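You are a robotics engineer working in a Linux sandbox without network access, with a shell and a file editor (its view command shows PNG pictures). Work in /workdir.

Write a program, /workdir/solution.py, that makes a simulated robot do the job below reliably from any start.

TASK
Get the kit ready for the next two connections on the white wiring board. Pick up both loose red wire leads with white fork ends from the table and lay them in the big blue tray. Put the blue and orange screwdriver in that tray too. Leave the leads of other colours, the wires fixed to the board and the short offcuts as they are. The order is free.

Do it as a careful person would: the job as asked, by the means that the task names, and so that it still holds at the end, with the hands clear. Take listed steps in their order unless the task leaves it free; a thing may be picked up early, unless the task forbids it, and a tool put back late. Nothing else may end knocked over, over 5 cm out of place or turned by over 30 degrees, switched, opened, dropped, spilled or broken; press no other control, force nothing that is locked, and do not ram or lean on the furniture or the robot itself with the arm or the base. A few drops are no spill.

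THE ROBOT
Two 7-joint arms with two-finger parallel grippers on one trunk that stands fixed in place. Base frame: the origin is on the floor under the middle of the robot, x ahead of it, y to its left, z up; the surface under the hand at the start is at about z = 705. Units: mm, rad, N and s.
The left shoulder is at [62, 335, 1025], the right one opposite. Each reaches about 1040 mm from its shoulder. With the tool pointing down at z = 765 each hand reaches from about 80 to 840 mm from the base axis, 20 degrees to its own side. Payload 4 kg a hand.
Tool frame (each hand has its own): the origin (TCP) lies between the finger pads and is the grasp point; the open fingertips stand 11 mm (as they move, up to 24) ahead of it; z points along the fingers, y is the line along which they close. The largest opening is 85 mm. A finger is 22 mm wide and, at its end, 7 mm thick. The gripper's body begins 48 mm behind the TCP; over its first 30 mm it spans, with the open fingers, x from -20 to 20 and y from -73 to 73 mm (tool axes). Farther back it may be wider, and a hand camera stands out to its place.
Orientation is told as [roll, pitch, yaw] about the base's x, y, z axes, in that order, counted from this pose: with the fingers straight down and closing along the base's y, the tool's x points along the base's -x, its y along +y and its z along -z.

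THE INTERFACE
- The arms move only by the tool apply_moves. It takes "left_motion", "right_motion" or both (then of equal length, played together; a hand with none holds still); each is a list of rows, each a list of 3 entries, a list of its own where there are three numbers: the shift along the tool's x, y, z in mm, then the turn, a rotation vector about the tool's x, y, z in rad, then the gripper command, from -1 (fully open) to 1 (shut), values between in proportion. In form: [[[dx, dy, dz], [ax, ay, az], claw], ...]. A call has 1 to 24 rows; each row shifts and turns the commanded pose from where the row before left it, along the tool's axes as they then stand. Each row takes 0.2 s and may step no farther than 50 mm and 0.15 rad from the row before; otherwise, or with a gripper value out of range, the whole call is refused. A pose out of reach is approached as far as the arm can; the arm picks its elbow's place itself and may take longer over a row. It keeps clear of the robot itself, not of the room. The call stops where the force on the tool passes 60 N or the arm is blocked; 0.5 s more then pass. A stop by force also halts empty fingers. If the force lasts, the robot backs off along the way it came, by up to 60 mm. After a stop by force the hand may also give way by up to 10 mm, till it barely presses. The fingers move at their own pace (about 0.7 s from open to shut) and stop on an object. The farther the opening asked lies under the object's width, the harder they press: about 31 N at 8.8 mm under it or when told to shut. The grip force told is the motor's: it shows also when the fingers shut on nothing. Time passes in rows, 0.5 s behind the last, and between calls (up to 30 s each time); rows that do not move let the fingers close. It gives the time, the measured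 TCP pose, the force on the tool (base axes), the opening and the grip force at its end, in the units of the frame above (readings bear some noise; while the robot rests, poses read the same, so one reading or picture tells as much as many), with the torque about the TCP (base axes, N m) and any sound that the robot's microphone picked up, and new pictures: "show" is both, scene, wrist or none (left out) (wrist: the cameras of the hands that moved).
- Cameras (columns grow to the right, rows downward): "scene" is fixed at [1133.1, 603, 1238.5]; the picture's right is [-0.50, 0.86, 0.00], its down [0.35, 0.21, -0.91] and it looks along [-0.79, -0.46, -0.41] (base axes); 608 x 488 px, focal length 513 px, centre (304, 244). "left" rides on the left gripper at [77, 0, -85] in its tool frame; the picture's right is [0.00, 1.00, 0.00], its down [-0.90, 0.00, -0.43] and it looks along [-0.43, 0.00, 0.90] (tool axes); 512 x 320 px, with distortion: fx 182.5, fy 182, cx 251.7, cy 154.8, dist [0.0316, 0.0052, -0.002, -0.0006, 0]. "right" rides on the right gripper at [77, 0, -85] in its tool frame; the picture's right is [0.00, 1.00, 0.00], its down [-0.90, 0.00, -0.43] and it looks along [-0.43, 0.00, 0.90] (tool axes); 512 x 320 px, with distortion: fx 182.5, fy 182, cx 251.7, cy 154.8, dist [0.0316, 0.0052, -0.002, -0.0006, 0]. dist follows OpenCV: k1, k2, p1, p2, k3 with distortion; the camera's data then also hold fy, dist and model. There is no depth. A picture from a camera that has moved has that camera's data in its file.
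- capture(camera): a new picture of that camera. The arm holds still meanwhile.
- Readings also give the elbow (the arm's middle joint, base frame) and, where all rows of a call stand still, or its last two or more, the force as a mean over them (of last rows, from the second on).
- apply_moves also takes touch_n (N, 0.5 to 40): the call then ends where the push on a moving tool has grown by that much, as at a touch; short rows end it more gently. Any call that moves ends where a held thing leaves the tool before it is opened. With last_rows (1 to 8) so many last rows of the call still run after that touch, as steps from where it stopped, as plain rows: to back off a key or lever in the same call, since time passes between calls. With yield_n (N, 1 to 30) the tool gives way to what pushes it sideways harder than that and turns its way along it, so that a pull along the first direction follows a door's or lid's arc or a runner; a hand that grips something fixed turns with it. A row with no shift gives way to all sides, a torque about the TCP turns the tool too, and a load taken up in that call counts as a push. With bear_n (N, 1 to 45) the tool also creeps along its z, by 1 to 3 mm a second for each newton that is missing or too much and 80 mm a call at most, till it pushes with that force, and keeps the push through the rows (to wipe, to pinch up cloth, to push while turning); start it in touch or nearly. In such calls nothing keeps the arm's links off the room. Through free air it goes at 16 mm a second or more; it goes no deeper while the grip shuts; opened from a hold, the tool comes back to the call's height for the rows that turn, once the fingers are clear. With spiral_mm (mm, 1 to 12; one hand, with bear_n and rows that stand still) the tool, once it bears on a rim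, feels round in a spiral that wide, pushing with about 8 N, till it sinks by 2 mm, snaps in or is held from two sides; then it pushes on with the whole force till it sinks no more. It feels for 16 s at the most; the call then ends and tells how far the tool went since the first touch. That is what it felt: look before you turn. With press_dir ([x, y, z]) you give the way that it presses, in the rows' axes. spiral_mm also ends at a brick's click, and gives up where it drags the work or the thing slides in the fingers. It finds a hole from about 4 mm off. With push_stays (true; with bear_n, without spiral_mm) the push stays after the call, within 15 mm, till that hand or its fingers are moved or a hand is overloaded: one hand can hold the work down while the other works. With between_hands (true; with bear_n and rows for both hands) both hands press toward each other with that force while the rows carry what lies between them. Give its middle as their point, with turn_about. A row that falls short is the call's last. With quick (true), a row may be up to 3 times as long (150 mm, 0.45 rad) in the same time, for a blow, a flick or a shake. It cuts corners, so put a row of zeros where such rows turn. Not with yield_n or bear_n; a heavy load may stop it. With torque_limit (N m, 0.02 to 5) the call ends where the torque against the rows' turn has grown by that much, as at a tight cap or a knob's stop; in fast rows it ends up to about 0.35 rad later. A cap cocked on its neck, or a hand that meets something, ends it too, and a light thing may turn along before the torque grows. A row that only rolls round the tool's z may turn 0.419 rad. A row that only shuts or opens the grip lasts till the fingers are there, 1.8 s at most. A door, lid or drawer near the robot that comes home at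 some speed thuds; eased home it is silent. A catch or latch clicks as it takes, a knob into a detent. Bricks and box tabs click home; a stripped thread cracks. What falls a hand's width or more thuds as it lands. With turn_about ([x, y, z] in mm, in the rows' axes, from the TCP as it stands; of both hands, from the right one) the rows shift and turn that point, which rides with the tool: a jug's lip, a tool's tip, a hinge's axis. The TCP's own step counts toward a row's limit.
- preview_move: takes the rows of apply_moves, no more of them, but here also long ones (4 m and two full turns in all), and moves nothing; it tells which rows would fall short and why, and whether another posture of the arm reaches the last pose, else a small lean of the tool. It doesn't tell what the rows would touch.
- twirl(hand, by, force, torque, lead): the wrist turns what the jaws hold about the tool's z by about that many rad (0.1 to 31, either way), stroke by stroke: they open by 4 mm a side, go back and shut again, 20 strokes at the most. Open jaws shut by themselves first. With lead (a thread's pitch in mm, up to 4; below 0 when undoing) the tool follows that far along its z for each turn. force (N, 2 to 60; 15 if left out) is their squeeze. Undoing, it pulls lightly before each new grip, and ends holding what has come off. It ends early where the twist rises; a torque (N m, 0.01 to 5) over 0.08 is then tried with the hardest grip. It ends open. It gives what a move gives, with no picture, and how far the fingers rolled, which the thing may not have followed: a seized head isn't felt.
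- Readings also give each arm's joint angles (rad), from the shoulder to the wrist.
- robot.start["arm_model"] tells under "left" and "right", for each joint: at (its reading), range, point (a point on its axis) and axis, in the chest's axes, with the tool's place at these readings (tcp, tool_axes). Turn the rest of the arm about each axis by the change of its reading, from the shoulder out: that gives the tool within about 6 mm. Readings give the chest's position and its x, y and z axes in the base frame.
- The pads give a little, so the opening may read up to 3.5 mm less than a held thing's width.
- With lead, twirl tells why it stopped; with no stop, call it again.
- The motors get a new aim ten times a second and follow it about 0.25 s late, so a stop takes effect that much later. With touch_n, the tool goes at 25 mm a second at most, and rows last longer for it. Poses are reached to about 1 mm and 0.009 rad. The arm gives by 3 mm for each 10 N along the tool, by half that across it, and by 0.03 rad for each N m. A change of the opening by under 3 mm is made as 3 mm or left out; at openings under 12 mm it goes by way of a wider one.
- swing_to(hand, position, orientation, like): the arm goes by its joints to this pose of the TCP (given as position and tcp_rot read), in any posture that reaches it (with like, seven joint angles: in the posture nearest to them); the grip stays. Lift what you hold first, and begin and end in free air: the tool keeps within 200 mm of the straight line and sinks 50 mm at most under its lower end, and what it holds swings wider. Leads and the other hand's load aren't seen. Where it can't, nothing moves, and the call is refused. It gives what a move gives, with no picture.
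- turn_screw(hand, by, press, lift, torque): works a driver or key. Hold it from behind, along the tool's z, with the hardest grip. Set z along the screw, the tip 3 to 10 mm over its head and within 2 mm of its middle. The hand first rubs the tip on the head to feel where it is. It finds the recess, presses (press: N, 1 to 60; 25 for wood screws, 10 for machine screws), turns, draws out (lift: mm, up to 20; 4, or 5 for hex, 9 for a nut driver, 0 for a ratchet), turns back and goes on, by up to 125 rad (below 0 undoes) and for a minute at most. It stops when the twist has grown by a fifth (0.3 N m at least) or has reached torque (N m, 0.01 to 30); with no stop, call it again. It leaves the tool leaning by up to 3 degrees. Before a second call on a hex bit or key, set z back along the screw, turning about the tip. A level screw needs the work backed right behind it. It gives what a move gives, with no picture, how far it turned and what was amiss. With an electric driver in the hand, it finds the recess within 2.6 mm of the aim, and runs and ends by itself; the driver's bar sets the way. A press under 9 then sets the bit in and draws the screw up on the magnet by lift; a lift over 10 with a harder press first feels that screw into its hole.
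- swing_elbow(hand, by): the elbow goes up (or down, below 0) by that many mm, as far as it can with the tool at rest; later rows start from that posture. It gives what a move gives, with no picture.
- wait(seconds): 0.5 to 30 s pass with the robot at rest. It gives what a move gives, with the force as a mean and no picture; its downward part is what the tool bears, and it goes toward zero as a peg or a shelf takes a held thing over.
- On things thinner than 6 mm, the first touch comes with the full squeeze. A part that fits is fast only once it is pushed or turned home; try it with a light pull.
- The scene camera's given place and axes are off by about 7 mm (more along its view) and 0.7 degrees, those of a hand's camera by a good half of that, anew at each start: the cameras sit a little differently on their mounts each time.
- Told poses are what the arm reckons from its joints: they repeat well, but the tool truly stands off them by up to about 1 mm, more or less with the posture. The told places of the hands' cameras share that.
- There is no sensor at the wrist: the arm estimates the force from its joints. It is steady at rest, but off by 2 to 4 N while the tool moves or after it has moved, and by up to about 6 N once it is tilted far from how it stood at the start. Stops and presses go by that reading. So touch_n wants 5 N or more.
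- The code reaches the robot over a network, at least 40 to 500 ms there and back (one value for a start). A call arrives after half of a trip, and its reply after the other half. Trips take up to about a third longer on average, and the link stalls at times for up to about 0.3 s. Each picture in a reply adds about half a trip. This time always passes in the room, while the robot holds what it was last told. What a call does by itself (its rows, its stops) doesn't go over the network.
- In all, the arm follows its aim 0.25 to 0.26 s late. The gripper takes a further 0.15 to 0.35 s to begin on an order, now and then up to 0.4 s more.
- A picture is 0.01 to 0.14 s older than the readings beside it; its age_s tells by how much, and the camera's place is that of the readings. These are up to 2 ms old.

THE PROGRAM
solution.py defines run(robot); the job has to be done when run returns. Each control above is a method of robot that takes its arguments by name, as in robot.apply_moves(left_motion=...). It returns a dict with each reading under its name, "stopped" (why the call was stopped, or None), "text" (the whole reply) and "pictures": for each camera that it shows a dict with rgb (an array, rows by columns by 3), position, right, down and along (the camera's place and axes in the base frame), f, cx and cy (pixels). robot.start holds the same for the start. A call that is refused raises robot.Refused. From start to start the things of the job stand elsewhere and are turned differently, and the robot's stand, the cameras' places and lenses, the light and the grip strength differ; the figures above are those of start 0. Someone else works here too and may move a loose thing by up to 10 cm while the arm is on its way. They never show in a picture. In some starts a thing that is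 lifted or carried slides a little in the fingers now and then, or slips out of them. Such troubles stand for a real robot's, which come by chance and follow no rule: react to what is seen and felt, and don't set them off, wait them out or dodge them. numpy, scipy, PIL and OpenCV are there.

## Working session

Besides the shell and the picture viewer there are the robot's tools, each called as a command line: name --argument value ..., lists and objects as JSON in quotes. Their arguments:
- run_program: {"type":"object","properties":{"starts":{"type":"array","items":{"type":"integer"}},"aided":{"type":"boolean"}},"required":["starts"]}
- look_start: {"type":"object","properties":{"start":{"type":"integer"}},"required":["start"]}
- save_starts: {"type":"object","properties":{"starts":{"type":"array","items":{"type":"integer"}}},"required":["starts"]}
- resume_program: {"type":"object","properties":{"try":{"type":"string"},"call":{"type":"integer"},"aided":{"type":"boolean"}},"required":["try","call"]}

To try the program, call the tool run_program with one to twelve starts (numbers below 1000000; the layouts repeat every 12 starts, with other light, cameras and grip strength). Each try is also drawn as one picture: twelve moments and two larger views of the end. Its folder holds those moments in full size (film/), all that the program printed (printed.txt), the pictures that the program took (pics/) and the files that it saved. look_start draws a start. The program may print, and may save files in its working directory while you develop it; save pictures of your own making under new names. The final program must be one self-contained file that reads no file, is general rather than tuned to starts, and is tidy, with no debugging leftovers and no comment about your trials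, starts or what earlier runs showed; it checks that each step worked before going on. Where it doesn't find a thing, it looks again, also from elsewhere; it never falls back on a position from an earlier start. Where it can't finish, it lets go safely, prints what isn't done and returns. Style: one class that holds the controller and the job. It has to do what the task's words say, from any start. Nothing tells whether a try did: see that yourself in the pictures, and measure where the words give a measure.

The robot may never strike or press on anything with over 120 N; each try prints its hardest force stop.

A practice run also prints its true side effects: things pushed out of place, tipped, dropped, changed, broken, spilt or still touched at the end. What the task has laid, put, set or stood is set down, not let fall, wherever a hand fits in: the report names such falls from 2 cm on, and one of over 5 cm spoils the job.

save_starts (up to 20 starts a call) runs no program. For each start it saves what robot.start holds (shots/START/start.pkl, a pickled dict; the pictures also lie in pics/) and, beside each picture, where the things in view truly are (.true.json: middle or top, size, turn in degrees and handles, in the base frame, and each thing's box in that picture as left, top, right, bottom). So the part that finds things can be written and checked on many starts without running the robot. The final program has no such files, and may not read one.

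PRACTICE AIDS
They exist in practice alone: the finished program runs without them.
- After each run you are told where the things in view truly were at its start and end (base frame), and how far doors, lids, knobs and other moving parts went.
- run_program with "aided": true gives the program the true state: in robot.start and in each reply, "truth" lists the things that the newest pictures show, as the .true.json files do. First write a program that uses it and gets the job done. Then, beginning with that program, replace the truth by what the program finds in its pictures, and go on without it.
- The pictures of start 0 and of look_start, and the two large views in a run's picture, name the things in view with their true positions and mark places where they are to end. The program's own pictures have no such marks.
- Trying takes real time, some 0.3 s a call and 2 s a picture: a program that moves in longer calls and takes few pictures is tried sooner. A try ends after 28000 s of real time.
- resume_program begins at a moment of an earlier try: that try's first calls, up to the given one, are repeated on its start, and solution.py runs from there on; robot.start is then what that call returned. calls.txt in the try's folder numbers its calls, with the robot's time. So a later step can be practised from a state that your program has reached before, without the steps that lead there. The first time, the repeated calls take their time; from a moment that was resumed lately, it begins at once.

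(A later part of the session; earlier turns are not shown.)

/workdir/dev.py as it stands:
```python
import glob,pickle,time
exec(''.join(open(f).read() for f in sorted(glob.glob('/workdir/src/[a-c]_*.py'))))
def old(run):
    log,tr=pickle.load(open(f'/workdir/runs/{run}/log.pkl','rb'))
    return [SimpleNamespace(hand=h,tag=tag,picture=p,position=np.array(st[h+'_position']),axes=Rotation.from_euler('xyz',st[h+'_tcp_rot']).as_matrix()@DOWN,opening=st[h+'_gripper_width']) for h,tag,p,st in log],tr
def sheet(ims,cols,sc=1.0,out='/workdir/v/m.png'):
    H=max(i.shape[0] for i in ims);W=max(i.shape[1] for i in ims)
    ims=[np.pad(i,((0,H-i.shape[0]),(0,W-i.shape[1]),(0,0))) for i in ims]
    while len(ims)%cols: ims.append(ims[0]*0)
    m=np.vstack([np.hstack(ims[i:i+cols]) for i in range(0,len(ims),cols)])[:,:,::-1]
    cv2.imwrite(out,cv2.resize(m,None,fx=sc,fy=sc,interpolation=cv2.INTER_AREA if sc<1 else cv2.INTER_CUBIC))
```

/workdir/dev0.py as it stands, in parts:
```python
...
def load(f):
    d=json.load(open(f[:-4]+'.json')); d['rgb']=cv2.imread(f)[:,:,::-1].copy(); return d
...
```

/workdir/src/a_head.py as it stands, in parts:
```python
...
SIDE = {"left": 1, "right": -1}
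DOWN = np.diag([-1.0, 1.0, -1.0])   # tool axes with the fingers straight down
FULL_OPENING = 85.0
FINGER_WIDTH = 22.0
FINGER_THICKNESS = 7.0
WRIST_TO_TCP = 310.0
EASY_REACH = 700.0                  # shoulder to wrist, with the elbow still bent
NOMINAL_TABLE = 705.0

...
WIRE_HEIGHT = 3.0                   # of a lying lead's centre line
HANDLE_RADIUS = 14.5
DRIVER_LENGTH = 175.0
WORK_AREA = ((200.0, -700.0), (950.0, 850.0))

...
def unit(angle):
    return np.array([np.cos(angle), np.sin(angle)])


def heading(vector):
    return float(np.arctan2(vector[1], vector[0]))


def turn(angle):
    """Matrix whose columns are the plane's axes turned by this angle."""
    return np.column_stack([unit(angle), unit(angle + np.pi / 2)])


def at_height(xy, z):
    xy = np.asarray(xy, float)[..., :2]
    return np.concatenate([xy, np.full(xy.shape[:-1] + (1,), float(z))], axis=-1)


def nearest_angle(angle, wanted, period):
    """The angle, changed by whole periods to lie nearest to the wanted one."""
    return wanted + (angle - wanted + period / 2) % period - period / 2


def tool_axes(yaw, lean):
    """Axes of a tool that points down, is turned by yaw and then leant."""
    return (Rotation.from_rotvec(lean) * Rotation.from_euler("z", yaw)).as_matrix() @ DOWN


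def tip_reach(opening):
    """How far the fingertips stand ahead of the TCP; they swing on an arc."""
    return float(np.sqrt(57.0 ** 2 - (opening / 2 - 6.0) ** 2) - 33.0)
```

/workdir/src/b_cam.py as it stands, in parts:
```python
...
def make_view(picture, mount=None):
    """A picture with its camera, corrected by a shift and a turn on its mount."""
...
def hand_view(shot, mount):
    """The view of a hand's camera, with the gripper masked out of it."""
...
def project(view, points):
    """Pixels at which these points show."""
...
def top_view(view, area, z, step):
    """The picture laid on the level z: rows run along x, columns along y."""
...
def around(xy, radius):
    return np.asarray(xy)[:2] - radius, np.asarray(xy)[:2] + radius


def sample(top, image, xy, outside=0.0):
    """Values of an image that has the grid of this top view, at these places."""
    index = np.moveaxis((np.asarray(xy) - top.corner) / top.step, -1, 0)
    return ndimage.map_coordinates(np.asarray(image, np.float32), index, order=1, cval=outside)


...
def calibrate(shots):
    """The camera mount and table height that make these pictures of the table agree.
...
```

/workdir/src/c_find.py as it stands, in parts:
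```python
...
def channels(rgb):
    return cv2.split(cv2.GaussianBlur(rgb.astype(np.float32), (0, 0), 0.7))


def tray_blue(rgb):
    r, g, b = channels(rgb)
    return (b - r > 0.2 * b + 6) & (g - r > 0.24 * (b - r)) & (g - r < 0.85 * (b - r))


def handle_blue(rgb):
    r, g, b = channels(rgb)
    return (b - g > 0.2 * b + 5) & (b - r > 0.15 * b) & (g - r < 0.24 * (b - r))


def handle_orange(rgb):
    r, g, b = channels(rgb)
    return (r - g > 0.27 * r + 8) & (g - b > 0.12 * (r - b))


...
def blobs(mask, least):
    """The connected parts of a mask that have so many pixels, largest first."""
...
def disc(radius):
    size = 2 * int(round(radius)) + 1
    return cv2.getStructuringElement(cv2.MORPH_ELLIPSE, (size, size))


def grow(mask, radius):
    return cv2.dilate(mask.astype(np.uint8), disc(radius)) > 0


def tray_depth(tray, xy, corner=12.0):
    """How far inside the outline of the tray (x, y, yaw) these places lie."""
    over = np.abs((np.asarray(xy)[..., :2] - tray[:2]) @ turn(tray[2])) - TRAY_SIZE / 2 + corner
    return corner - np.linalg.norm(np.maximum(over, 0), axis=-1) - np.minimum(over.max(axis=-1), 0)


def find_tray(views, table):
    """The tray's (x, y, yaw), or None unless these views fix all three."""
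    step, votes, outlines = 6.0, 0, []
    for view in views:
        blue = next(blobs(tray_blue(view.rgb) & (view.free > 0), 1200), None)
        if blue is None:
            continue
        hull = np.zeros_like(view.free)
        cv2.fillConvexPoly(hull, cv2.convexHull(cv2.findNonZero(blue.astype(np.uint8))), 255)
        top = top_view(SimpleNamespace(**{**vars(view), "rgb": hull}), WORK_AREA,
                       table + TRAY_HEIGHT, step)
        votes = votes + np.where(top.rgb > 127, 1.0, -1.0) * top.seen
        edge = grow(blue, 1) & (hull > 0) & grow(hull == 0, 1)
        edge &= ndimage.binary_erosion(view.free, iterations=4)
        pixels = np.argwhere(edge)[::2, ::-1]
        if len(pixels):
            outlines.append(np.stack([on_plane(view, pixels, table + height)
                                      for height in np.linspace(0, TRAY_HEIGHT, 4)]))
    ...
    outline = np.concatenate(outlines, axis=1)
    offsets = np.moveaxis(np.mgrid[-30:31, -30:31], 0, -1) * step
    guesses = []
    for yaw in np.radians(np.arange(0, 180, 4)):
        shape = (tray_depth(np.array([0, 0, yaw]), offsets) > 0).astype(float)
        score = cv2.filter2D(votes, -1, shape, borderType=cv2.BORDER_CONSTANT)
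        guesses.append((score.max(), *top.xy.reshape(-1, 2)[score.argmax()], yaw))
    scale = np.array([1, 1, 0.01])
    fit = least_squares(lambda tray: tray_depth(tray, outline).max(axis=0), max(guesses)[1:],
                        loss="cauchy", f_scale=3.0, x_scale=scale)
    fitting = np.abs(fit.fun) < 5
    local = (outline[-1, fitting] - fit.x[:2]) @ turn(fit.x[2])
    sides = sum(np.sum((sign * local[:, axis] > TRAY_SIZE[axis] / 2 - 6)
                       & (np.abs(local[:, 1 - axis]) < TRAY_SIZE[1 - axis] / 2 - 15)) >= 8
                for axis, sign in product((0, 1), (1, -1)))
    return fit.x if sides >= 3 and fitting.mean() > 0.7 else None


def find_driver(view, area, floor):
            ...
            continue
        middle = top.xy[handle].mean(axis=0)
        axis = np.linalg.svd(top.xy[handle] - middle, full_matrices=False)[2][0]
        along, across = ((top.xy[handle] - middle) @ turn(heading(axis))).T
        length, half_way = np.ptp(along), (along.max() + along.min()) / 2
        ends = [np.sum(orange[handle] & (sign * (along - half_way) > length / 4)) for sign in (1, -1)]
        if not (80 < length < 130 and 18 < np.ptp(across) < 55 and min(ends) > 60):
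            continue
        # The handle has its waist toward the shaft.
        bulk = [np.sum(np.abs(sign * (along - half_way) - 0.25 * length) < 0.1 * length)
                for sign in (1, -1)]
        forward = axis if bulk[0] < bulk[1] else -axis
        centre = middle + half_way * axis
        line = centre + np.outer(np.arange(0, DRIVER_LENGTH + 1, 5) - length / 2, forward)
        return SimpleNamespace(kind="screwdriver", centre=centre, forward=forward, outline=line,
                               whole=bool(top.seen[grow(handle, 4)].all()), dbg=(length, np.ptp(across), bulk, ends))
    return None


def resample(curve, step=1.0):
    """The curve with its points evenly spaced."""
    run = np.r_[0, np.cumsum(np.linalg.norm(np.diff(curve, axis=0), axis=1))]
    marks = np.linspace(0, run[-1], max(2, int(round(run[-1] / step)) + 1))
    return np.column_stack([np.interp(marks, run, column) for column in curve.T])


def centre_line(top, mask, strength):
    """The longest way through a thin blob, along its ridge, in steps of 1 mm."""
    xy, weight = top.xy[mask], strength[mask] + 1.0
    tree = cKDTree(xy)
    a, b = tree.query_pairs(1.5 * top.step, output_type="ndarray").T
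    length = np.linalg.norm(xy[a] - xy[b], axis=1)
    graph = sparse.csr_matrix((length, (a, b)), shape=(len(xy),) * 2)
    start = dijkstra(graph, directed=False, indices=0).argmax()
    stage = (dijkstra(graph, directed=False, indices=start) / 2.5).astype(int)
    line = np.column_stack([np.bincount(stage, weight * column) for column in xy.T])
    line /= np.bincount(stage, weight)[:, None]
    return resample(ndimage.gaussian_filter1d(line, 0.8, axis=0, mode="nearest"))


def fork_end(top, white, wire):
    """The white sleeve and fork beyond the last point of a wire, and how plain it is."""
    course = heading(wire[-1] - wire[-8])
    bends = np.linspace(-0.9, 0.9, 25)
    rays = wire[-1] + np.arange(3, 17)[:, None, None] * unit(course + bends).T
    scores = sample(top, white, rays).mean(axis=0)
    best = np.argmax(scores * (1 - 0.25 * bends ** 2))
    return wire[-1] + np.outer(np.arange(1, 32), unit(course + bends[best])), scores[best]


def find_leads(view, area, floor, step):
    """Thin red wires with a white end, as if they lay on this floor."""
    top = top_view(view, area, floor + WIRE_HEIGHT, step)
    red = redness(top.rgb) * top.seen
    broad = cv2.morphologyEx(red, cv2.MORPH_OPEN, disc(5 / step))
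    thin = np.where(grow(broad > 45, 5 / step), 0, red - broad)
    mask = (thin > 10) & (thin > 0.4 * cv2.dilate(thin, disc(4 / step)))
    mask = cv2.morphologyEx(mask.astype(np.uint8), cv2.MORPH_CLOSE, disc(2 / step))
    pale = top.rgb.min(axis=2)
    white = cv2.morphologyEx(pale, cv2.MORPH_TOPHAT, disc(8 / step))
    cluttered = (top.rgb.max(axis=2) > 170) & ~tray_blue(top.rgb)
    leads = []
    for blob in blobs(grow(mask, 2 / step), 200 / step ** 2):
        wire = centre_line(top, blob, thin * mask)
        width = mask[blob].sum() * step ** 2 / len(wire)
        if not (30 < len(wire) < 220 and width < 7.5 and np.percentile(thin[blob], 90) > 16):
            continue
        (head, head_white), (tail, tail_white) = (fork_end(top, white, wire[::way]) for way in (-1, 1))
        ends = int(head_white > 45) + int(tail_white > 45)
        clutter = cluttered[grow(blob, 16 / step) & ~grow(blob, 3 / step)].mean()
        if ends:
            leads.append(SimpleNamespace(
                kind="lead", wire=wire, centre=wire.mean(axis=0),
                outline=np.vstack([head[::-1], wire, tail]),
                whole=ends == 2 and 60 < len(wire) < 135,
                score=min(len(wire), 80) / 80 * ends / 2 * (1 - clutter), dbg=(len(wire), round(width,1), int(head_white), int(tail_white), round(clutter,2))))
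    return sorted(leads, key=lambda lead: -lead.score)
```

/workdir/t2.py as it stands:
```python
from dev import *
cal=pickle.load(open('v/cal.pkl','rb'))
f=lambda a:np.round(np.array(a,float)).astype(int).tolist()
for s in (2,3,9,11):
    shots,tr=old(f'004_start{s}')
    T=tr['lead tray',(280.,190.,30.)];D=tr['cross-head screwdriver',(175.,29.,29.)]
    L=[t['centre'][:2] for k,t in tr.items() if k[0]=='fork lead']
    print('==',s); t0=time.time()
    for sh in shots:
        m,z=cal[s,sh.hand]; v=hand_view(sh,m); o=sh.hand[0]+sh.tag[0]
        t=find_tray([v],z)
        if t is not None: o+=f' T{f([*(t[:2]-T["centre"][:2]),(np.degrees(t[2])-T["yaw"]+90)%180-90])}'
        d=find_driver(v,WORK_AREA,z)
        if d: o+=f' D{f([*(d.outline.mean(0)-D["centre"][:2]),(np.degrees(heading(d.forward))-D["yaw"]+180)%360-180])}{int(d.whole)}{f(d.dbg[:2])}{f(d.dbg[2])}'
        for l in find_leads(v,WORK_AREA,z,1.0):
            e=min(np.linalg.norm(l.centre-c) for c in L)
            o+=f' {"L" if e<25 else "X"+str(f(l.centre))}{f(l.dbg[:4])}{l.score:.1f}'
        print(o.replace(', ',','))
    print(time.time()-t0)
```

```bash
cd /workdir; cat > t3.py <<'EOF'
from dev import *
cal=pickle.load(open('v/cal.pkl','rb'))
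ims=[];big=[]
for s in (2,3,9,11):
    shots,tr=old(f'004_start{s}')
    D=tr['cross-head screwdriver',(175.,29.,29.)]
    sh=shots[2]; m,z=cal[s,sh.hand]; v=hand_view(sh,m); im=v.rgb.copy()
    im[cv2.morphologyEx(tray_blue(v.rgb).astype(np.uint8),cv2.MORPH_GRADIENT,np.ones((2,2)))>0]=(0,255,0)
    big.append(im[:260,:400])
    sh=shots[4]; v=hand_view(sh,m)
    top=top_view(v,around(D['centre'],100),z+13,0.5); im=top.rgb.copy()
    for fn,c in((handle_blue,(0,255,0)),(handle_orange,(255,255,0))):
        im[cv2.morphologyEx(fn(top.rgb).astype(np.uint8),cv2.MORPH_GRADIENT,np.ones((2,2)))>0]=c
    ims.append(im)
    h=handle_blue(top.rgb)|handle_orange(top.rgb); a,c=((top.xy[h]-D['centre'][:2])@turn(np.radians(D['yaw']))).T
    print(np.histogram(a[abs(c)<20],np.arange(-90,25,5))[0]//20)
for s in (2,3,9,11):
    shots,tr=old(f'004_start{s}')
    sh=shots[10]; m,z=cal[s,sh.hand]; v=hand_view(sh,m); c=tr['fork lead',(24.,24.,12.)]['centre']
    top=top_view(v,around(c,80),z+3,0.4); im=top.rgb.copy()
    for l in find_leads(v,around(c,120),z,0.5):
        for p in l.outline[::4]: cv2.circle(im,tuple(((p-top.corner)/top.step).round().astype(int)[::-1].tolist()),1,(0,255,0),-1)
    ims.append(im)
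sheet(big+ims,4)
EOF
python3 t3.py
```

```text
[15 25 27 16 27 22 21 21 21 20 20 25 25 24 23 22 19 17 26 26 23  7]
[25 14 22 29 21 20 21 21 20 20 28 29 27 25 23 19 14 27 28 27 21  2]
[20 27 26 21 28 21 21 21 21 21 21 27 26 24 23 21 17 16 17 10  9  3]
[14 25 23 19 29 23 22 22 24 23 22 26 26 24 22 20 19 15 23 26 23  8]
```

View /workdir/v/m.png

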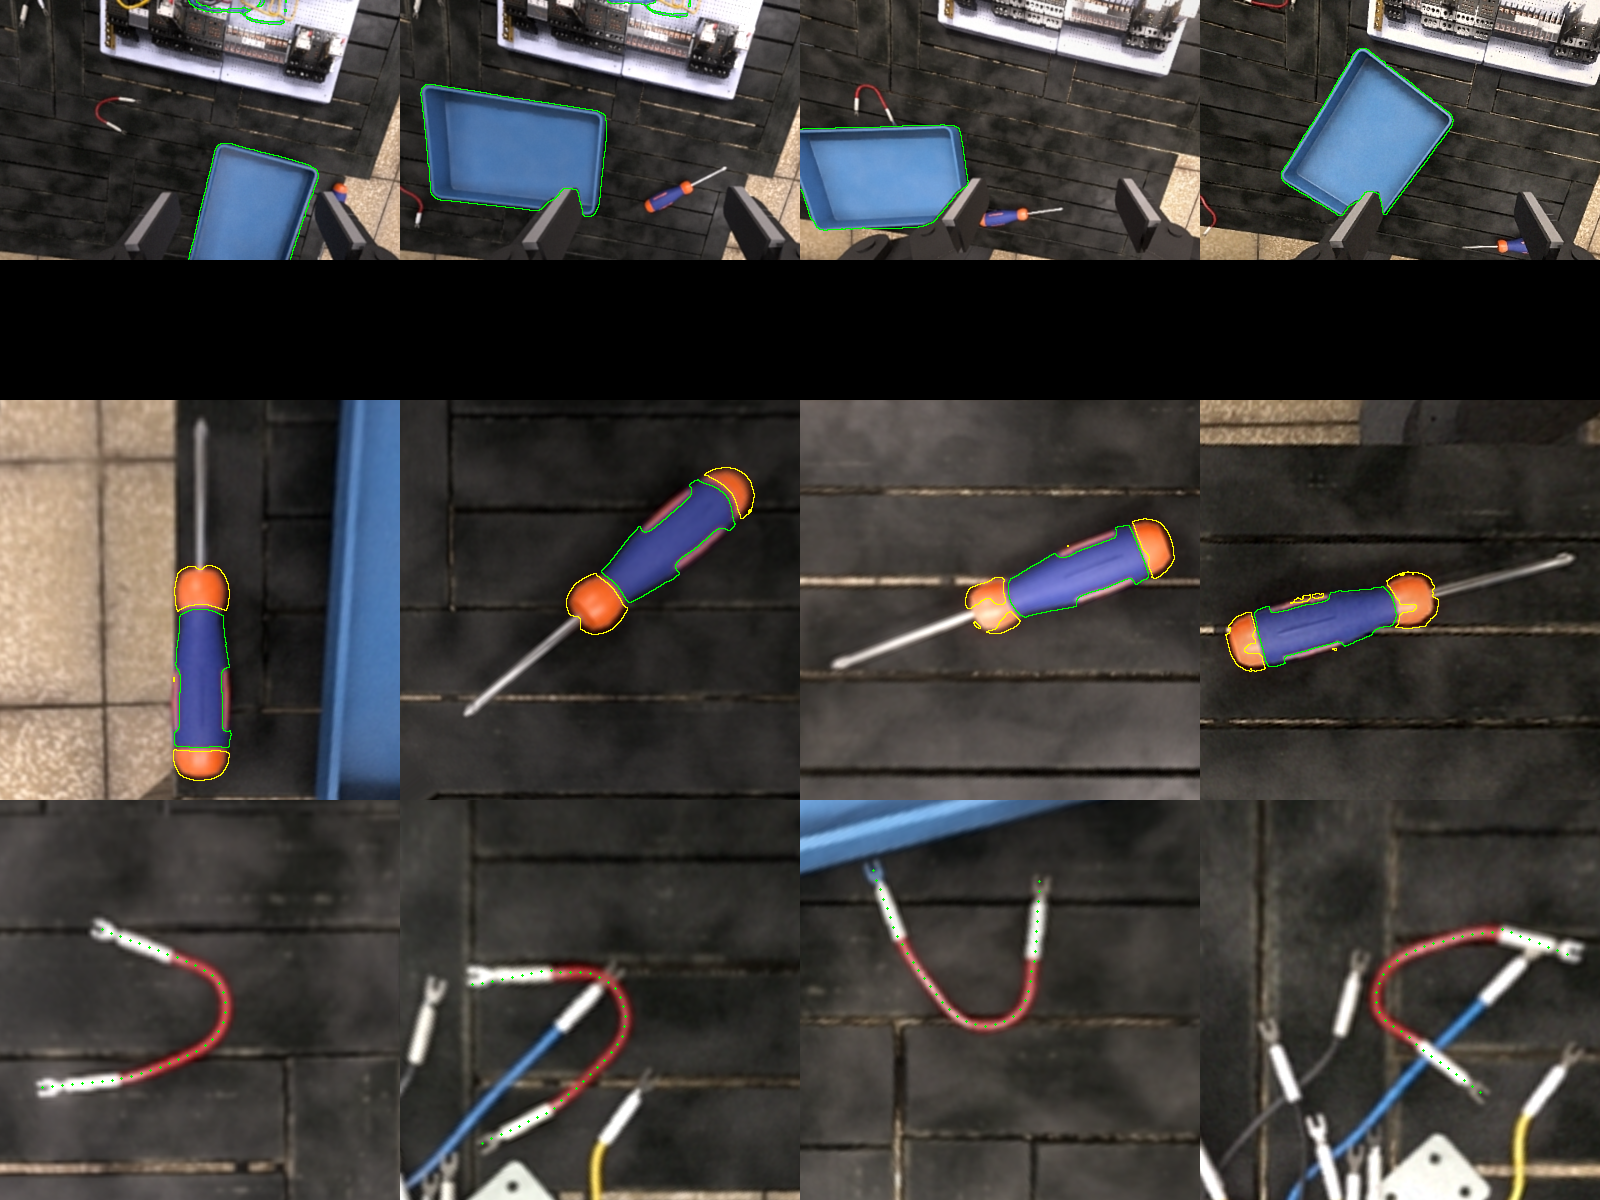

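```bash
cd /workdir; python3 - <<'EOF'
import re
s=open('src/c_find.py').read()
s=s.replace('''        if blue is None:
            continue
        hull =''','''        if blue is None:
            continue
        r, _, b = channels(view.rgb)
        blue &= b - r > 0.4 * cv2.dilate(b - r, disc(3))
        hull =''')
s=s.replace("lambda tray: tray_depth(tray, outline).max(axis=0), max(guesses)[1:],\n                        loss","lambda tray: tray_depth(tray, outline).max(axis=0), max(guesses)[1:],\n                        loss")
s=s.replace("fitting = np.abs(fit.fun) < 5","fitting = np.abs(fit.fun) < 7").replace("TRAY_SIZE[axis] / 2 - 6)","TRAY_SIZE[axis] / 2 - 7)")
a=s.index("        # The handle has its waist"); b=s.index("def resample")
s=s[:a]+'''        centre = middle + half_way * axis
        forward = max(axis, -axis, key=lambda way: shaft_contrast(top, centre, way))
        line = centre + np.outer(np.arange(DRIVER_LENGTH + 1) - HANDLE_LENGTH / 2, forward)
        return SimpleNamespace(kind="screwdriver", centre=centre, forward=forward, outline=line,
                               whole=bool(top.seen[grow(handle, 4)].all()),
                               score=1 - abs(length - HANDLE_LENGTH) / HANDLE_LENGTH, dbg=(length, np.ptp(across), [shaft_contrast(top, centre, w) for w in (forward,-forward)]))
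    return None


def shaft_contrast(top, centre, way):
    """How plainly a thin rod leaves the handle in this direction."""
    best = 0.0
    for bend in np.linspace(-0.07, 0.07, 11):
        frame = turn(heading(way) + bend)
        local = np.stack(np.meshgrid(np.arange(60, 116), (-6, 0, 6)), axis=-1)
        left, middle, right = np.stack([sample(top, colour, centre + local @ frame.T)
                                        for colour in cv2.split(top.rgb)], axis=-1)
        ridge = np.maximum(middle - np.maximum(left, right), 0).max(axis=1)
        groove = np.maximum(np.minimum(left, right) - middle, 0).max(axis=1)
        best = max(best, np.percentile(ridge + groove / 2, 35))
    return best


'''+s[b:]
a=s.index("    stage = (dijkstra"); b=s.index("def fork_end")
s=s[:a]+'''    distance, previous = dijkstra(graph, directed=False, indices=start, return_predecessors=True)
    way = [distance.argmax()]
    while way[-1] != start:
        way.append(previous[way[-1]])
    line = resample(xy[way], 2.0)
    for radius in (7.0, 4.0, 3.0):
        line = np.array([np.average(xy[near], axis=0, weights=weight[near]) if near else point
                         for point, near in zip(line, tree.query_ball_point(line, radius))])
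    return resample(ndimage.gaussian_filter1d(line, 0.8, axis=0, mode="nearest"))


'''+s[b:]
s=s.replace("np.arange(3, 17)[:, None, None]","np.arange(5, 19)[:, None, None]").replace("np.arange(1, 32)","np.arange(1, 35)")
s=s.replace("    thin = np.where(grow(broad > 45, 5 / step), 0, red - broad)\n","""    handle = cv2.morphologyEx(handle_blue(top.rgb).astype(np.uint8), cv2.MORPH_OPEN, disc(6 / step))
    thin = np.where(grow(broad > 45, 5 / step) | grow(handle, 7 / step), 0, red - broad)
""")
s=s.replace("int(head_white > 45) + int(tail_white > 45)","int(head_white > 65) + int(tail_white > 65)").replace("width < 7.5","width < 9")
s=s.replace("min(len(wire), 80) / 80","min(len(wire), 75) / 75")
open('src/c_find.py','w').write(s)
s=open('src/a_head.py').read()
s=s.replace("HANDLE_RADIUS = 14.5\n","HANDLE_RADIUS = 14.5\nHANDLE_LENGTH = 105.0\n").replace("EASY_REACH = 700.0","EASY_REACH = 712.0")
open('src/a_head.py','w').write(s)
EOF
python3 t2.py | tr '\n' '|' | sed 's/==/\n/g'
```

```text
 2|rs T[4,-3,1] D[3,-1,-2]1[105,34][25,1]|rs T[-1,4,0] D[3,0,-1]1[105,31][2,1]|rs L[74,7,170,182]1.0|rs T[2,-3,1] L[68,8,166,166]0.9 X[820,-108][44,7,47,86]0.3|rd T[3,0,0] D[1,0,0]1[106,27][93,1]|rd D[0,0,0]1[108,26][108,2]|ls L[84,7,194,188]1.0|ls L[84,7,187,190]1.0|ls L[83,7,189,199]1.0|ls L[87,5,208,193]1.0 L[86,7,185,136]1.0|ll L[81,6,201,196]1.0 X[449,381][51,7,189,18]0.3|ll L[82,5,143,187]1.0|ll L[86,6,196,195]1.0 L[68,6,172,114]0.8|ll L[81,5,33,194]0.5|6.765403747558594|
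 3|rs D[0,0,1]1[106,31][151,2]|rs D[-1,0,1]1[106,31][159,2]|rs T[3,1,0] D[-2,2,2]1[107,34][153,1] L[61,7,208,16]0.4|rs T[-2,0,-1] D[-2,3,0]1[108,31][151,2] X[749,-185][109,6,79,27]0.5 X[820,-109][45,6,58,77]0.3|rd D[-4,4,0]1[109,30][129,1]|rd D[-6,6,0]1[112,29][128,1]|ls L[88,6,219,205]1.0 L[82,7,138,155]0.8|ls L[86,7,210,190]1.0|ls T[1,-2,-1] L[86,7,212,200]1.0 L[79,7,175,143]0.8|ls L[87,6,141,163]0.9 X[375,212][66,7,9,190]0.4|ll L[81,6,216,228]0.9|ll L[82,5,139,220]0.9|ll T[-2,-1,-1] L[87,6,211,208]1.0|ll L[88,5,179,212]1.0|7.211682081222534|
 9|rs|rs D[-3,6,0]1[105,32][170,1]|rs T[3,5,0] L[80,7,201,211]1.0|rs D[-6,9,-2]0[106,30][136,1]|rd D[-1,3,-2]1[105,30][165,3]|rd D[1,1,-1]1[107,28][150,1]|ls T[-1,-1,-1] X[576,96][39,6,127,13]0.3|ls T[0,1,-1] D[-25,73,177]1[100,36][81,1] L[87,7,161,173]1.0|ls T[0,2,0] D[-27,69,180]1[104,45][48,1] L[81,7,173,168]1.0|ls L[84,7,147,159]1.0|ll T[-2,3,1] L[81,6,204,210]1.0|ll L[83,6,183,163]1.0|ll L[87,6,177,145]1.0|ll L[82,5,187,17]0.5|6.87037205696106|
 11|rs T[1,1,0] X[362,-375][33,6,23,142]0.2|rs T[-2,3,-1] D[3,-4,-2]1[108,33][175,1] L[74,7,198,14]0.5|rs T[1,-3,1] L[55,6,189,119]0.7 L[70,7,119,7]0.4|rs|rd D[1,-1,0]1[107,29][86,1]|rd D[0,0,0]1[108,29][99,3]|ls L[109,6,31,198]0.5 L[39,6,41,144]0.2|ls L[85,8,158,181]1.0|ls T[-1,-1,0] L[78,7,153,134]0.9 L[98,7,58,175]0.4|ls L[88,7,190,193]1.0 L[74,7,113,112]0.9|ll T[-1,-2,0] L[81,6,227,210]0.9|ll L[63,6,73,206]0.8|ll L[88,6,202,208]1.0|ll L[88,5,189,209]1.0|6.794329404830933|
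```

```bash
cd /workdir; cat > src/c_plan.py <<'EOF'
# ---------------------------------------------------------------- planning

def box_distance(local, half):
    """Distance of points from a box about the origin; below 0 inside it."""
    over = np.abs(local) - half
    return np.linalg.norm(np.maximum(over, 0), axis=-1) + np.minimum(over.max(axis=-1), 0)


def neighbours(view, lead, floor):
    """Places around a lead that other things take up: all of them, and the bulky ones."""
    top = top_view(view, around(lead.centre, 120), floor + WIRE_HEIGHT, 1.0)
    r, g, b = channels(top.rgb)
    own = cKDTree(lead.outline).query(top.xy, distance_upper_bound=6)[0] < 5.5
    pale = np.minimum(np.minimum(r, g), b)
    white = (pale > 0.6 * np.percentile(pale[own], 97) + 25) & (r - b < 0.14 * r)
    white = cv2.morphologyEx((white & ~own).astype(np.uint8), cv2.MORPH_OPEN, np.ones((3, 3))) > 0
    coloured = ((b - r > 0.25 * b + 15) | (r - b > 0.45 * r + 20)) & ~own
    taken = (white | coloured) & top.seen
    bulky = cv2.morphologyEx(taken.astype(np.uint8), cv2.MORPH_OPEN, disc(6)) > 0
    places = [top.xy[taken]]
    # A sleeve goes on as a fork and as a wire, which may be as dark as the table.
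    for sleeve in blobs(white & top.seen & ~grow(bulky, 4), 40):
        points = top.xy[sleeve]
        middle = points.mean(axis=0)
        axis = np.linalg.svd(points - middle, full_matrices=False)[2][0]
        if 12 < np.ptp(points @ axis) < 40:
            local = np.array(list(product(range(-24, 25, 2), (-2, 2))))
            places.append(middle + local @ turn(heading(axis)).T)
    return np.vstack(places), top.xy[bulky]


def plan_lead_grip(lead, others, bulky, tray, failures):
    """Where, along which line and with which opening the fingers best take a lead."""
    wire, half = lead.wire, int(FINGER_WIDTH / 2)
    run = np.arange(len(lead.outline)) - (len(lead.outline) - len(wire)) // 2
    others, bulky = (points[cKDTree(wire).query(points)[0] < 55] for points in (others, bulky[::3]))
    options = []
    for i, opening in product(range(half - 4, len(wire) - half + 4, 2), (22.0, 15.0)):
        piece = lead.outline[np.abs(run - i) <= half]
        frame = turn(heading(piece[-1] - piece[0]))
        across = (piece - wire[i]) @ frame[:, 1]
        xy = wire[i] + frame[:, 1] * (across.max() + across.min()) / 2
        jaws = np.array([half, opening / 2])
        fingers = jaws + [0, FINGER_THICKNESS]

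        def lack(points, box, wanted):
            return wanted - box_distance((points - xy) @ frame, box).min(initial=wanted)

        wall = tray_depth(tray, xy + (fingers * list(product((-1, 0, 1), repeat=2))) @ frame.T)
        cost = (0.25 * abs(i - len(wire) / 2) + 0.6 * np.ptp(across) + 3 * (opening < 20)
                + 4 * lack(others, jaws, 4) + lack(others, fingers, 4)
                + lack(lead.outline[np.abs(run - i) > 24], fingers, 4)
                + 0.3 * lack(bulky, fingers, 18) + 4 * max(0, 7 - max(wall.min() - 3, -wall.max()))
                + sum(6 * (np.linalg.norm(xy - place) < 10) for place in failures))
        options.append(SimpleNamespace(cost=cost, xy=xy, line=heading(frame[:, 0]), opening=opening))
    return min(options, key=lambda option: option.cost)


EOF
cat > src/d_ctl.py <<'EOF'
class KitPacker:
    """Drives both arms and does the job."""

    def __init__(self, robot):
        self.robot = robot
        self.state = robot.start
        self.arms = {}
        for hand in SIDE:
            model = robot.start["arm_model"][hand]
            self.arms[hand] = SimpleNamespace(
                yaw=0.0, opening=FULL_OPENING, mount=np.zeros(6), table=NOMINAL_TABLE,
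                shoulder=np.add(model["point"][1], robot.start["chest position"]),
                half_turn=-np.pi * np.sign(model["axis"][6][2] * model["at"][6]))
            self.adopt_pose(hand, *self.measured(hand))
        self.tray = None
        self.failed_grips = []

    # Motion

    def measured(self, hand):
        turned = Rotation.from_euler("xyz", self.state[hand + "_tcp_rot"])
        return np.array(self.state[hand + "_position"], float), turned.as_matrix() @ DOWN

    def adopt_pose(self, hand, position, axes):
        """Take this as the pose from which the hand's next rows start."""
        arm = self.arms[hand]
        lean = Rotation.align_vectors([axes[:, 2]], [DOWN[:, 2]])[0]
        arm.position, arm.lean = position, lean.as_rotvec()
        arm.yaw = nearest_angle(heading(lean.inv().apply(-axes[:, 0])), arm.yaw, 2 * np.pi)

    def tip(self, hand):
        """Where the tips of the shut fingers are."""
        position, axes = self.measured(hand)
        return position + axes[:, 2] * tip_reach(0)

    def easy_yaw(self, hand, xy):
        """The yaw that leaves the last joint in the middle of its range."""
        arm = self.arms[hand]
        return heading(np.asarray(xy)[:2] - arm.shoulder[:2]) + arm.half_turn

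    def reach_lean(self, hand, tip, yaw, tilt):
        """The lean for this tilt about the tool's y, and outward as far as the reach needs."""
        lean = tilt * at_height(unit(yaw + np.pi / 2), 0)
        lever = WRIST_TO_TCP + tip_reach(0)
        span = tip - tool_axes(yaw, lean)[:, 2] * lever - self.arms[hand].shoulder
        lacking = np.hypot(*span[:2]) - np.sqrt(EASY_REACH ** 2 - span[2] ** 2)
        outward = np.arcsin(np.clip(lacking / lever, 0, 0.6))
        return lean + outward * at_height(unit(heading(span) - np.pi / 2), 0)

    def drive(self, hand, tip, yaw, lean, speed, touch=None):
        """One straight move. Returns why the robot stopped it, or None."""
        arm = self.arms[hand]
        goal = tip - tool_axes(yaw, lean)[:, 2] * tip_reach(0)
        start, end = np.r_[arm.position, arm.yaw, arm.lean], np.r_[goal, yaw, lean]
        swing = abs(yaw - arm.yaw) + np.linalg.norm(lean - arm.lean)
        count = int(max(np.linalg.norm(goal - arm.position) / (0.2 * speed), swing / 0.145)) + 1
        shares = np.ones(count) if touch else np.r_[0.4, np.ones(count - 1), 0.45, 0.15]
        poses = [(pose[:3], tool_axes(pose[3], pose[4:]))
                 for pose in start + np.outer(np.r_[0, np.cumsum(shares)] / shares.sum(), end - start)]
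        rows = [[(axes.T @ (after - before)).tolist(),
                 Rotation.from_matrix(axes.T @ next_axes).as_rotvec().tolist(), self.claw(hand)]
                for (before, axes), (after, next_axes) in zip(poses, poses[1:])]
        options = {"touch_n": touch} if touch else {}
        for first in range(0, len(rows), 24):
            self.state = self.robot.apply_moves(**{hand + "_motion": rows[first:first + 24]}, **options)
            if self.state["stopped"]:
                break
        stopped = self.state["stopped"]
        arm.yaw += (yaw - arm.yaw) * min(1.0, (first + 12) / len(rows))
        self.adopt_pose(hand, *self.measured(hand))
        reached = np.r_[arm.position, arm.yaw, arm.lean]
        if stopped and "as much as was asked" in stopped:
            end[2] = reached[2]
        elif stopped or np.abs(reached - end)[:3].max() > 3 or np.abs(reached - end)[3:].max() > 0.018:
            end = reached
        else:
            end += 0.2 * (reached - end)
        arm.position, arm.yaw, arm.lean = end[:3], end[3], end[4:]
        return stopped

    def move(self, hand, tip, yaw=None, tilt=0.0, speed=220.0):
        """Bring the fingertips to a point in free air."""
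        yaw = self.arms[hand].yaw if yaw is None else yaw
        lean = self.reach_lean(hand, tip, yaw, tilt)
        for _ in range(2):
            stopped = self.drive(hand, tip, yaw, lean, speed)
            if stopped:
                raise RuntimeError(stopped)
            miss = np.linalg.norm(self.tip(hand) - tip)
            if miss < 3:
                return
        if miss > 12:
            raise RuntimeError(f"the {hand} hand does not reach {np.round(tip)}")

    def lift(self, hand, height, speed=120.0):
        arm = self.arms[hand]
        tip = arm.position + tool_axes(arm.yaw, arm.lean)[:, 2] * tip_reach(0)
        return self.drive(hand, at_height(tip, arm.table + height), arm.yaw, arm.lean, speed)

    def lower(self, hand, height):
        """Go straight down, at most to this height. Tells whether something was touched."""
        arm = self.arms[hand]
        tip = arm.position + tool_axes(arm.yaw, arm.lean)[:, 2] * tip_reach(0)
        return self.drive(hand, at_height(tip, arm.table + height), arm.yaw, arm.lean, 12.0, touch=6.0)

    def claw(self, hand):
        return 1 - 2 * self.arms[hand].opening / FULL_OPENING

    def grip(self, hand, opening):
        """Set the fingers, and give the opening at which they came to rest."""
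        self.arms[hand].opening = opening
        row = [[0, 0, 0], [0, 0, 0], self.claw(hand)]
        self.state = self.robot.apply_moves(**{hand + "_motion": [row]})
        return self.state[hand + "_gripper_width"]

    # Looking

    def shoot(self, hand):
        position, axes = self.measured(hand)
        return SimpleNamespace(picture=self.robot.capture(camera=hand)["pictures"][hand],
                               position=position, axes=axes,
                               opening=self.state[hand + "_gripper_width"])

    def look(self, hand):
        return hand_view(self.shoot(hand), self.arms[hand].mount)

    def look_down(self, hand, xy, height, yaw=None, tilt=0.2):
        """A view from this height straight above a place."""
        arm = self.arms[hand]
        yaw = self.easy_yaw(hand, xy) if yaw is None else yaw
        tip = eye = at_height(xy, arm.table + height)
        for _ in range(3):
            axes = tool_axes(yaw, self.reach_lean(hand, tip, yaw, tilt))
            tip = eye + axes @ ([0, 0, tip_reach(0)] - CAMERA_PLACE)
        self.move(hand, tip, yaw, tilt)
        return self.look(hand)

    def park(self, hand):
        tip = np.array([370.0, 540.0 * SIDE[hand], self.arms[hand].table + 260])
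        easy = self.easy_yaw(hand, tip)
        self.move(hand, tip, np.clip(self.arms[hand].yaw, easy - 1.7, easy + 1.7))

    def survey(self, hand):
        arm, shots = self.arms[hand], []
        for x, y, height, twist, tilt in SURVEY_POSES:
            tip = np.array([x, y * SIDE[hand], NOMINAL_TABLE + height])
            self.move(hand, tip, self.easy_yaw(hand, tip) - np.sign(arm.half_turn) * twist, tilt)
            shots.append(self.shoot(hand))
        arm.mount, arm.table, support = calibrate(shots)
        return [hand_view(shot, arm.mount) for shot in shots]
EOF
sed -i 's/^NOMINAL_TABLE = 705.0/CAMERA_PLACE = np.array([77.0, 0.0, -85.0])\nNOMINAL_TABLE = 705.0\nSURVEY_POSES = ((490, 280, 200, 1.6, 0.0), (440, 300, 280, 0.3, 0.1), (580, 230, 260, 0.0, 0.3), (500, 280, 170, -1.6, 0.0))/' src/a_head.py
cat > exp1.py <<'EOF'

import pickle
def run(robot):
    k=KitPacker(robot); h='left'; arm=k.arms[h]; log=open('log.txt','w'); ims=[]
    k.park('right'); views=k.survey(h); k.tray=find_tray(views,arm.table)
    c=sorted([l for v in views for l in find_leads(v,WORK_AREA,arm.table,1.0)],key=lambda l:-l.score)
    leads=[c[0]]+[l for l in c if np.linalg.norm(l.centre-c[0].centre)>60][:1]
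    for n,lead in enumerate(leads):
        v=k.look_down(h,lead.centre,200); lead=find_leads(v,around(lead.centre,130),arm.table,0.5)[0]
        g=plan_lead_grip(lead,*neighbours(v,lead,arm.table),k.tray,[])
        yaw=nearest_angle(g.line,k.easy_yaw(h,g.xy),np.pi)
        arm.opening=g.opening
        k.move(h,at_height(g.xy,arm.table+60),yaw); k.move(h,at_height(g.xy,arm.table+14),yaw,speed=80)
        st=k.lower(h,-12); row=[k.look(h).rgb]
        print(g,k.tip(h).round(1),k.state['left_ft_force'],file=log)
        w=k.grip(h,0); row.append(k.look(h).rgb); print(w,k.tip(h).round(1),k.state['left_ft_force'],k.state['left_grasp_force'],file=log)
        st=k.lift(h,30,40); row.append(k.look(h).rgb); print(st,k.state['left_gripper_width'],file=log)
        st=k.lift(h,100,60); print(st,k.state['left_gripper_width'],file=log)
        xy=k.tray[:2]+unit(k.tray[2])*(120*n-60)
        k.move(h,at_height(xy,arm.table+100),arm.yaw+k.easy_yaw(h,xy)-k.easy_yaw(h,g.xy),speed=150); row.append(k.look(h).rgb)
        sv=make_view(robot.capture(camera='scene')['pictures']['scene']); u=project(sv,k.tip(h))
        crop=cv2.resize(cv2.getRectSubPix(sv.rgb,(128,80),(u[0],u[1]+5)),(512,320),interpolation=cv2.INTER_CUBIC); row.append(crop)
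        k.lift(h,16,50); k.lower(h,-10); print('place',k.tip(h).round(1),k.state['left_gripper_width'],file=log); k.lift(h,k.tip(h)[2]-arm.table+1.5); k.grip(h,22); k.lift(h,60,50); row.append(k.look(h).rgb)
        k.lift(h,120); arm.opening=85; ims+=row
    pickle.dump(ims,open('ims.pkl','wb')); log.close()
EOF
cat src/[a-d]_*.py exp1.py > solution.py; python3 -c "import solution"
```

```text
(no output)
```

run_program --starts '[3,11]' --aided true

```text
start 3: the program ran to its end; ended at 83 s after 52 calls; force stops 0; side effects: none; picture: runs/005_start3/film.png
truly, at the start (base frame, mm): fork lead middle [689.0, 243.0, 709.0], turned 93.0 degrees; lead tray middle [495.0, 0.0, 720.0], turned -86.0 degrees; fork lead middle [355.0, 194.0, 708.0], turned -25.0 degrees; cross-head screwdriver middle [490.0, -312.0, 719.0], turned -50.0 degrees; red wire length middle [369.0, 251.0, 710.0], turned to 0.0 degrees (shut 0.0, open 110.0); red wire length middle [380.0, 221.0, 708.0], turned to -0.0 degrees (shut 0.0, open 110.0); right brass pad middle [601.0, 416.0, 749.0], slid to 0.0 (shut 0.0, open 0.0); left brass pad middle [601.0, 460.0, 749.0], slid to 0.0 (shut 0.0, open 0.0); red wire length middle [323.0, 189.0, 707.0], turned to 0.0 degrees (shut 0.0, open 110.0); test button middle [641.0, 457.0, 752.0], slid to -0.0 (shut 0.0, open 3.0); red wire length middle [679.0, 215.0, 709.0], turned to -0.0 degrees (shut 0.0, open 110.0); tester relay base middle [635.0, 502.0, 760.0], slid to 0.0 (shut 0.0, open 0.0); blue wire length middle [693.0, 234.0, 707.0], turned to 0.2 degrees (shut 0.0, open 110.0); plug-in relay middle [735.0, -83.0, 767.0], turned 90.0 degrees; long clear terminal cover middle [717.0, -206.0, 750.0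], turned 90.0 degrees; red wire length middle [715.0, 243.0, 710.0], turned to -0.0 degrees (shut 0.0, open 110.0)
truly, at the end (base frame, mm): fork lead middle [469.0, 69.0, 711.0], turned 30.0 degrees; lead tray middle [495.0, 0.0, 720.0], turned -87.0 degrees; fork lead middle [478.0, -65.0, 711.0], turned -42.0 degrees; cross-head screwdriver middle [490.0, -312.0, 719.0], turned -50.0 degrees; red wire length middle [495.0, 49.0, 712.0], turned to 12.8 degrees (shut 0.0, open 110.0); red wire length middle [504.0, 15.0, 716.0], turned to -6.9 degrees (shut 0.0, open 110.0); red wire length middle [441.0, 65.0, 711.0], turned to 0.2 degrees (shut 0.0, open 110.0); red wire length middle [513.0, -15.0, 710.0], turned to 2.2 degrees (shut 0.0, open 110.0); red wire length middle [512.0, -48.0, 711.0], turned to -0.4 degrees (shut 0.0, open 110.0); red wire length middle [446.0, -61.0, 709.0], turned to 3.3 degrees (shut 0.0, open 110.0); short clear terminal cover middle [721.0, -28.0, 750.0], turned 90.0 degrees; board wire middle [733.0, -31.0, 770.0], turned 90.0 degrees; yellow wire length middle [745.0, -4.0, 767.0], turned to 0.0 degrees (shut 0.0, open 110.0); eighth rear relay base middle [735.0, 1.0, 738.0], slid to -0.0 (shut 0.0, open 0.0); black wire length middle [704.0, 172.0, 707.0], turned to 0.0 degrees (shut 0.0, open 110.0); board wire middle [754.0, -22.0, 761.0], turned 90.0 degrees
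truly, parts that move: red wire length turns from 0 (shut) to 110 (open) degrees: 0 at the start, 0 to 0 on the way, 0 at the end; red wire length turns from 0 (shut) to 110 (open) degrees: -0 at the start, -0 to -0 on the way, -0 at the end; right brass pad slides from 0 (shut) to 0 (open) mm: 0 at the start, 0 to 0 on the way, 0 at the end; left brass pad slides from 0 (shut) to 0 (open) mm: 0 at the start, 0 to 0 on the way, 0 at the end; red wire length turns from 0 (shut) to 110 (open) degrees: 0 at the start, 0 to 0 on the way, 0 at the end; test button slides from 0 (shut) to 3 (open) mm: -0 at the start, -0 to -0 on the way, -0 at the end; red wire length turns from 0 (shut) to 110 (open) degrees: -0 at the start, -0 to -0 on the way, -0 at the end; tester relay base slides from 0 (shut) to 0 (open) mm: 0 at the start, 0 to 0 on the way, 0 at the end

start 11: the program crashed; ended at 24 s after 11 calls; force stops 0; side effects: none; picture: runs/005_start11/film.png
truly, at the start (base frame, mm): fork lead middle [750.0, 94.0, 709.0], turned -123.0 degrees; lead tray middle [529.0, -77.0, 720.0], turned 155.0 degrees; fork lead middle [318.0, 214.0, 710.0], turned -49.0 degrees; cross-head screwdriver middle [375.0, -382.0, 719.0], turned 105.0 degrees; plug-in relay middle [785.0, -371.0, 767.0], turned 90.0 degrees; plug-in relay middle [785.0, -418.0, 767.0], turned 90.0 degrees; long clear terminal cover middle [767.0, -305.0, 750.0], turned 90.0 degrees; right brass pad middle [651.0, 316.0, 749.0], slid to 0.0 (shut 0.0, open 0.0); third rear relay base middle [785.0, -371.0, 739.0], slid to -0.0 (shut 0.0, open 0.0); second rear relay base middle [785.0, -394.0, 739.0], slid to -0.0 (shut 0.0, open 0.0); first rear relay base middle [785.0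, -418.0, 739.0], slid to -0.0 (shut 0.0, open 0.0); board wire middle [809.0, -315.0, 757.0], turned 90.0 degrees; board wire middle [806.0, -259.0, 766.0], turned 90.0 degrees; board wire middle [817.0, -308.0, 760.0], turned 90.0 degrees; left brass pad middle [651.0, 360.0, 749.0], slid to 0.0 (shut 0.0, open 0.0); red wire length middle [352.0, 229.0, 709.0], turned to -0.0 degrees (shut 0.0, open 110.0)
truly, at the end (base frame, mm): fork lead middle [750.0, 94.0, 709.0], turned -123.0 degrees; lead tray middle [529.0, -77.0, 720.0], turned 155.0 degrees; fork lead middle [318.0, 214.0, 710.0], turned -49.0 degrees; cross-head screwdriver middle [375.0, -382.0, 719.0], turned 105.0 degrees; red wire length middle [352.0, 229.0, 709.0], turned to -0.0 degrees (shut 0.0, open 110.0); red wire length middle [354.0, 261.0, 708.0], turned to 0.0 degrees (shut 0.0, open 110.0); red wire length middle [286.0, 222.0, 707.0], turned to 0.0 degrees (shut 0.0, open 110.0); right brass pad middle [651.0, 316.0, 749.0], slid to 0.0 (shut 0.0, open 0.0); left brass pad middle [651.0, 360.0, 749.0], slid to 0.0 (shut 0.0, open 0.0); test button middle [691.0, 357.0, 752.0], slid to -0.0 (shut 0.0, open 3.0); tester dial middle [651.0, 454.0, 757.0], turned to 0.0 degrees (shut 0.0, open 80.0); tester relay base middle [685.0, 402.0, 760.0], slid to 0.0 (shut 0.0, open 0.0); relay tester middle [685.0, 390.0, 726.0], turned 90.0 degrees; red wire length middle [727.0, 143.0, 711.0], turned to -0.0 degrees (shut 0.0, open 110.0); red wire length middle [729.0, 108.0, 710.0], turned to 0.0 degrees (shut 0.0, open 110.0)
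truly, parts that move: right brass pad slides from 0 (shut) to 0 (open) mm: 0 at the start, 0 to 0 on the way, 0 at the end; third rear relay base slides from 0 (shut) to 0 (open) mm: -0 at the start, -0 to -0 on the way, -0 at the end; second rear relay base slides from 0 (shut) to 0 (open) mm: -0 at the start, -0 to -0 on the way, -0 at the end; first rear relay base slides from 0 (shut) to 0 (open) mm: -0 at the start, -0 to -0 on the way, -0 at the end; left brass pad slides from 0 (shut) to 0 (open) mm: 0 at the start, 0 to 0 on the way, 0 at the end; red wire length turns from 0 (shut) to 110 (open) degrees: -0 at the start, -0 to -0 on the way, -0 at the end; red wire length turns from 0 (shut) to 110 (open) degrees: -0 at the start, -0 to -0 on the way, -0 at the end; red wire length turns from 0 (shut) to 110 (open) degrees: 0 at the start, 0 to 0 on the way, 0 at the end
Traceback (most recent call last):
  File "solution.py", line 639, in run
    v=k.look_down(h,lead.centre,200); lead=find_leads(v,around(lead.centre,130),arm.table,0.5)[0]
  File "solution.py", line 615, in look_down
    self.move(hand, tip, yaw, tilt)
    ~~~~~~~~~^^^^^^^^^^^^^^^^^^^^^^
  File "solution.py", line 573, in move
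    raise RuntimeError(f"the {hand} hand does not reach {np.round(tip)}")
RuntimeError: the left hand does not reach [286. 240. 783.]
```

```bash
cd /workdir; cat runs/005_start3/log.txt | cut -c1-220; python3 -c "
from dev import *
ims=pickle.load(open('runs/005_start3/ims.pkl','rb'))
sheet([i[40:280,130:390] for i in ims],6)"
```

```text
namespace(cost=np.float64(0.4673998444994005), xy=array([371.9894911 , 202.60478633]), line=0.9474971614442864, opening=22.0) [372.4 202.2 705.6] [-1.5, 0.7, 1.4]
2.8 [372.5 202.3 705.6] [-1.0, 1.1, 0.7] 35.0
None 2.8
None 2.8
place [496.7 -61.6 707.6] 2.8
namespace(cost=np.float64(8.16096550953812), xy=array([706.65776722, 248.96253047]), line=-0.4911571537119898, opening=15.0) [707.1 248.9 705.9] [-0.5, 0.4, 1.5]
4.1 [707.1 248.9 705.8] [-0.3, 0.5, 1.2] 36.4
None 4.1
None 4.1
place [489.3  57.8 707.6] 4.1
```

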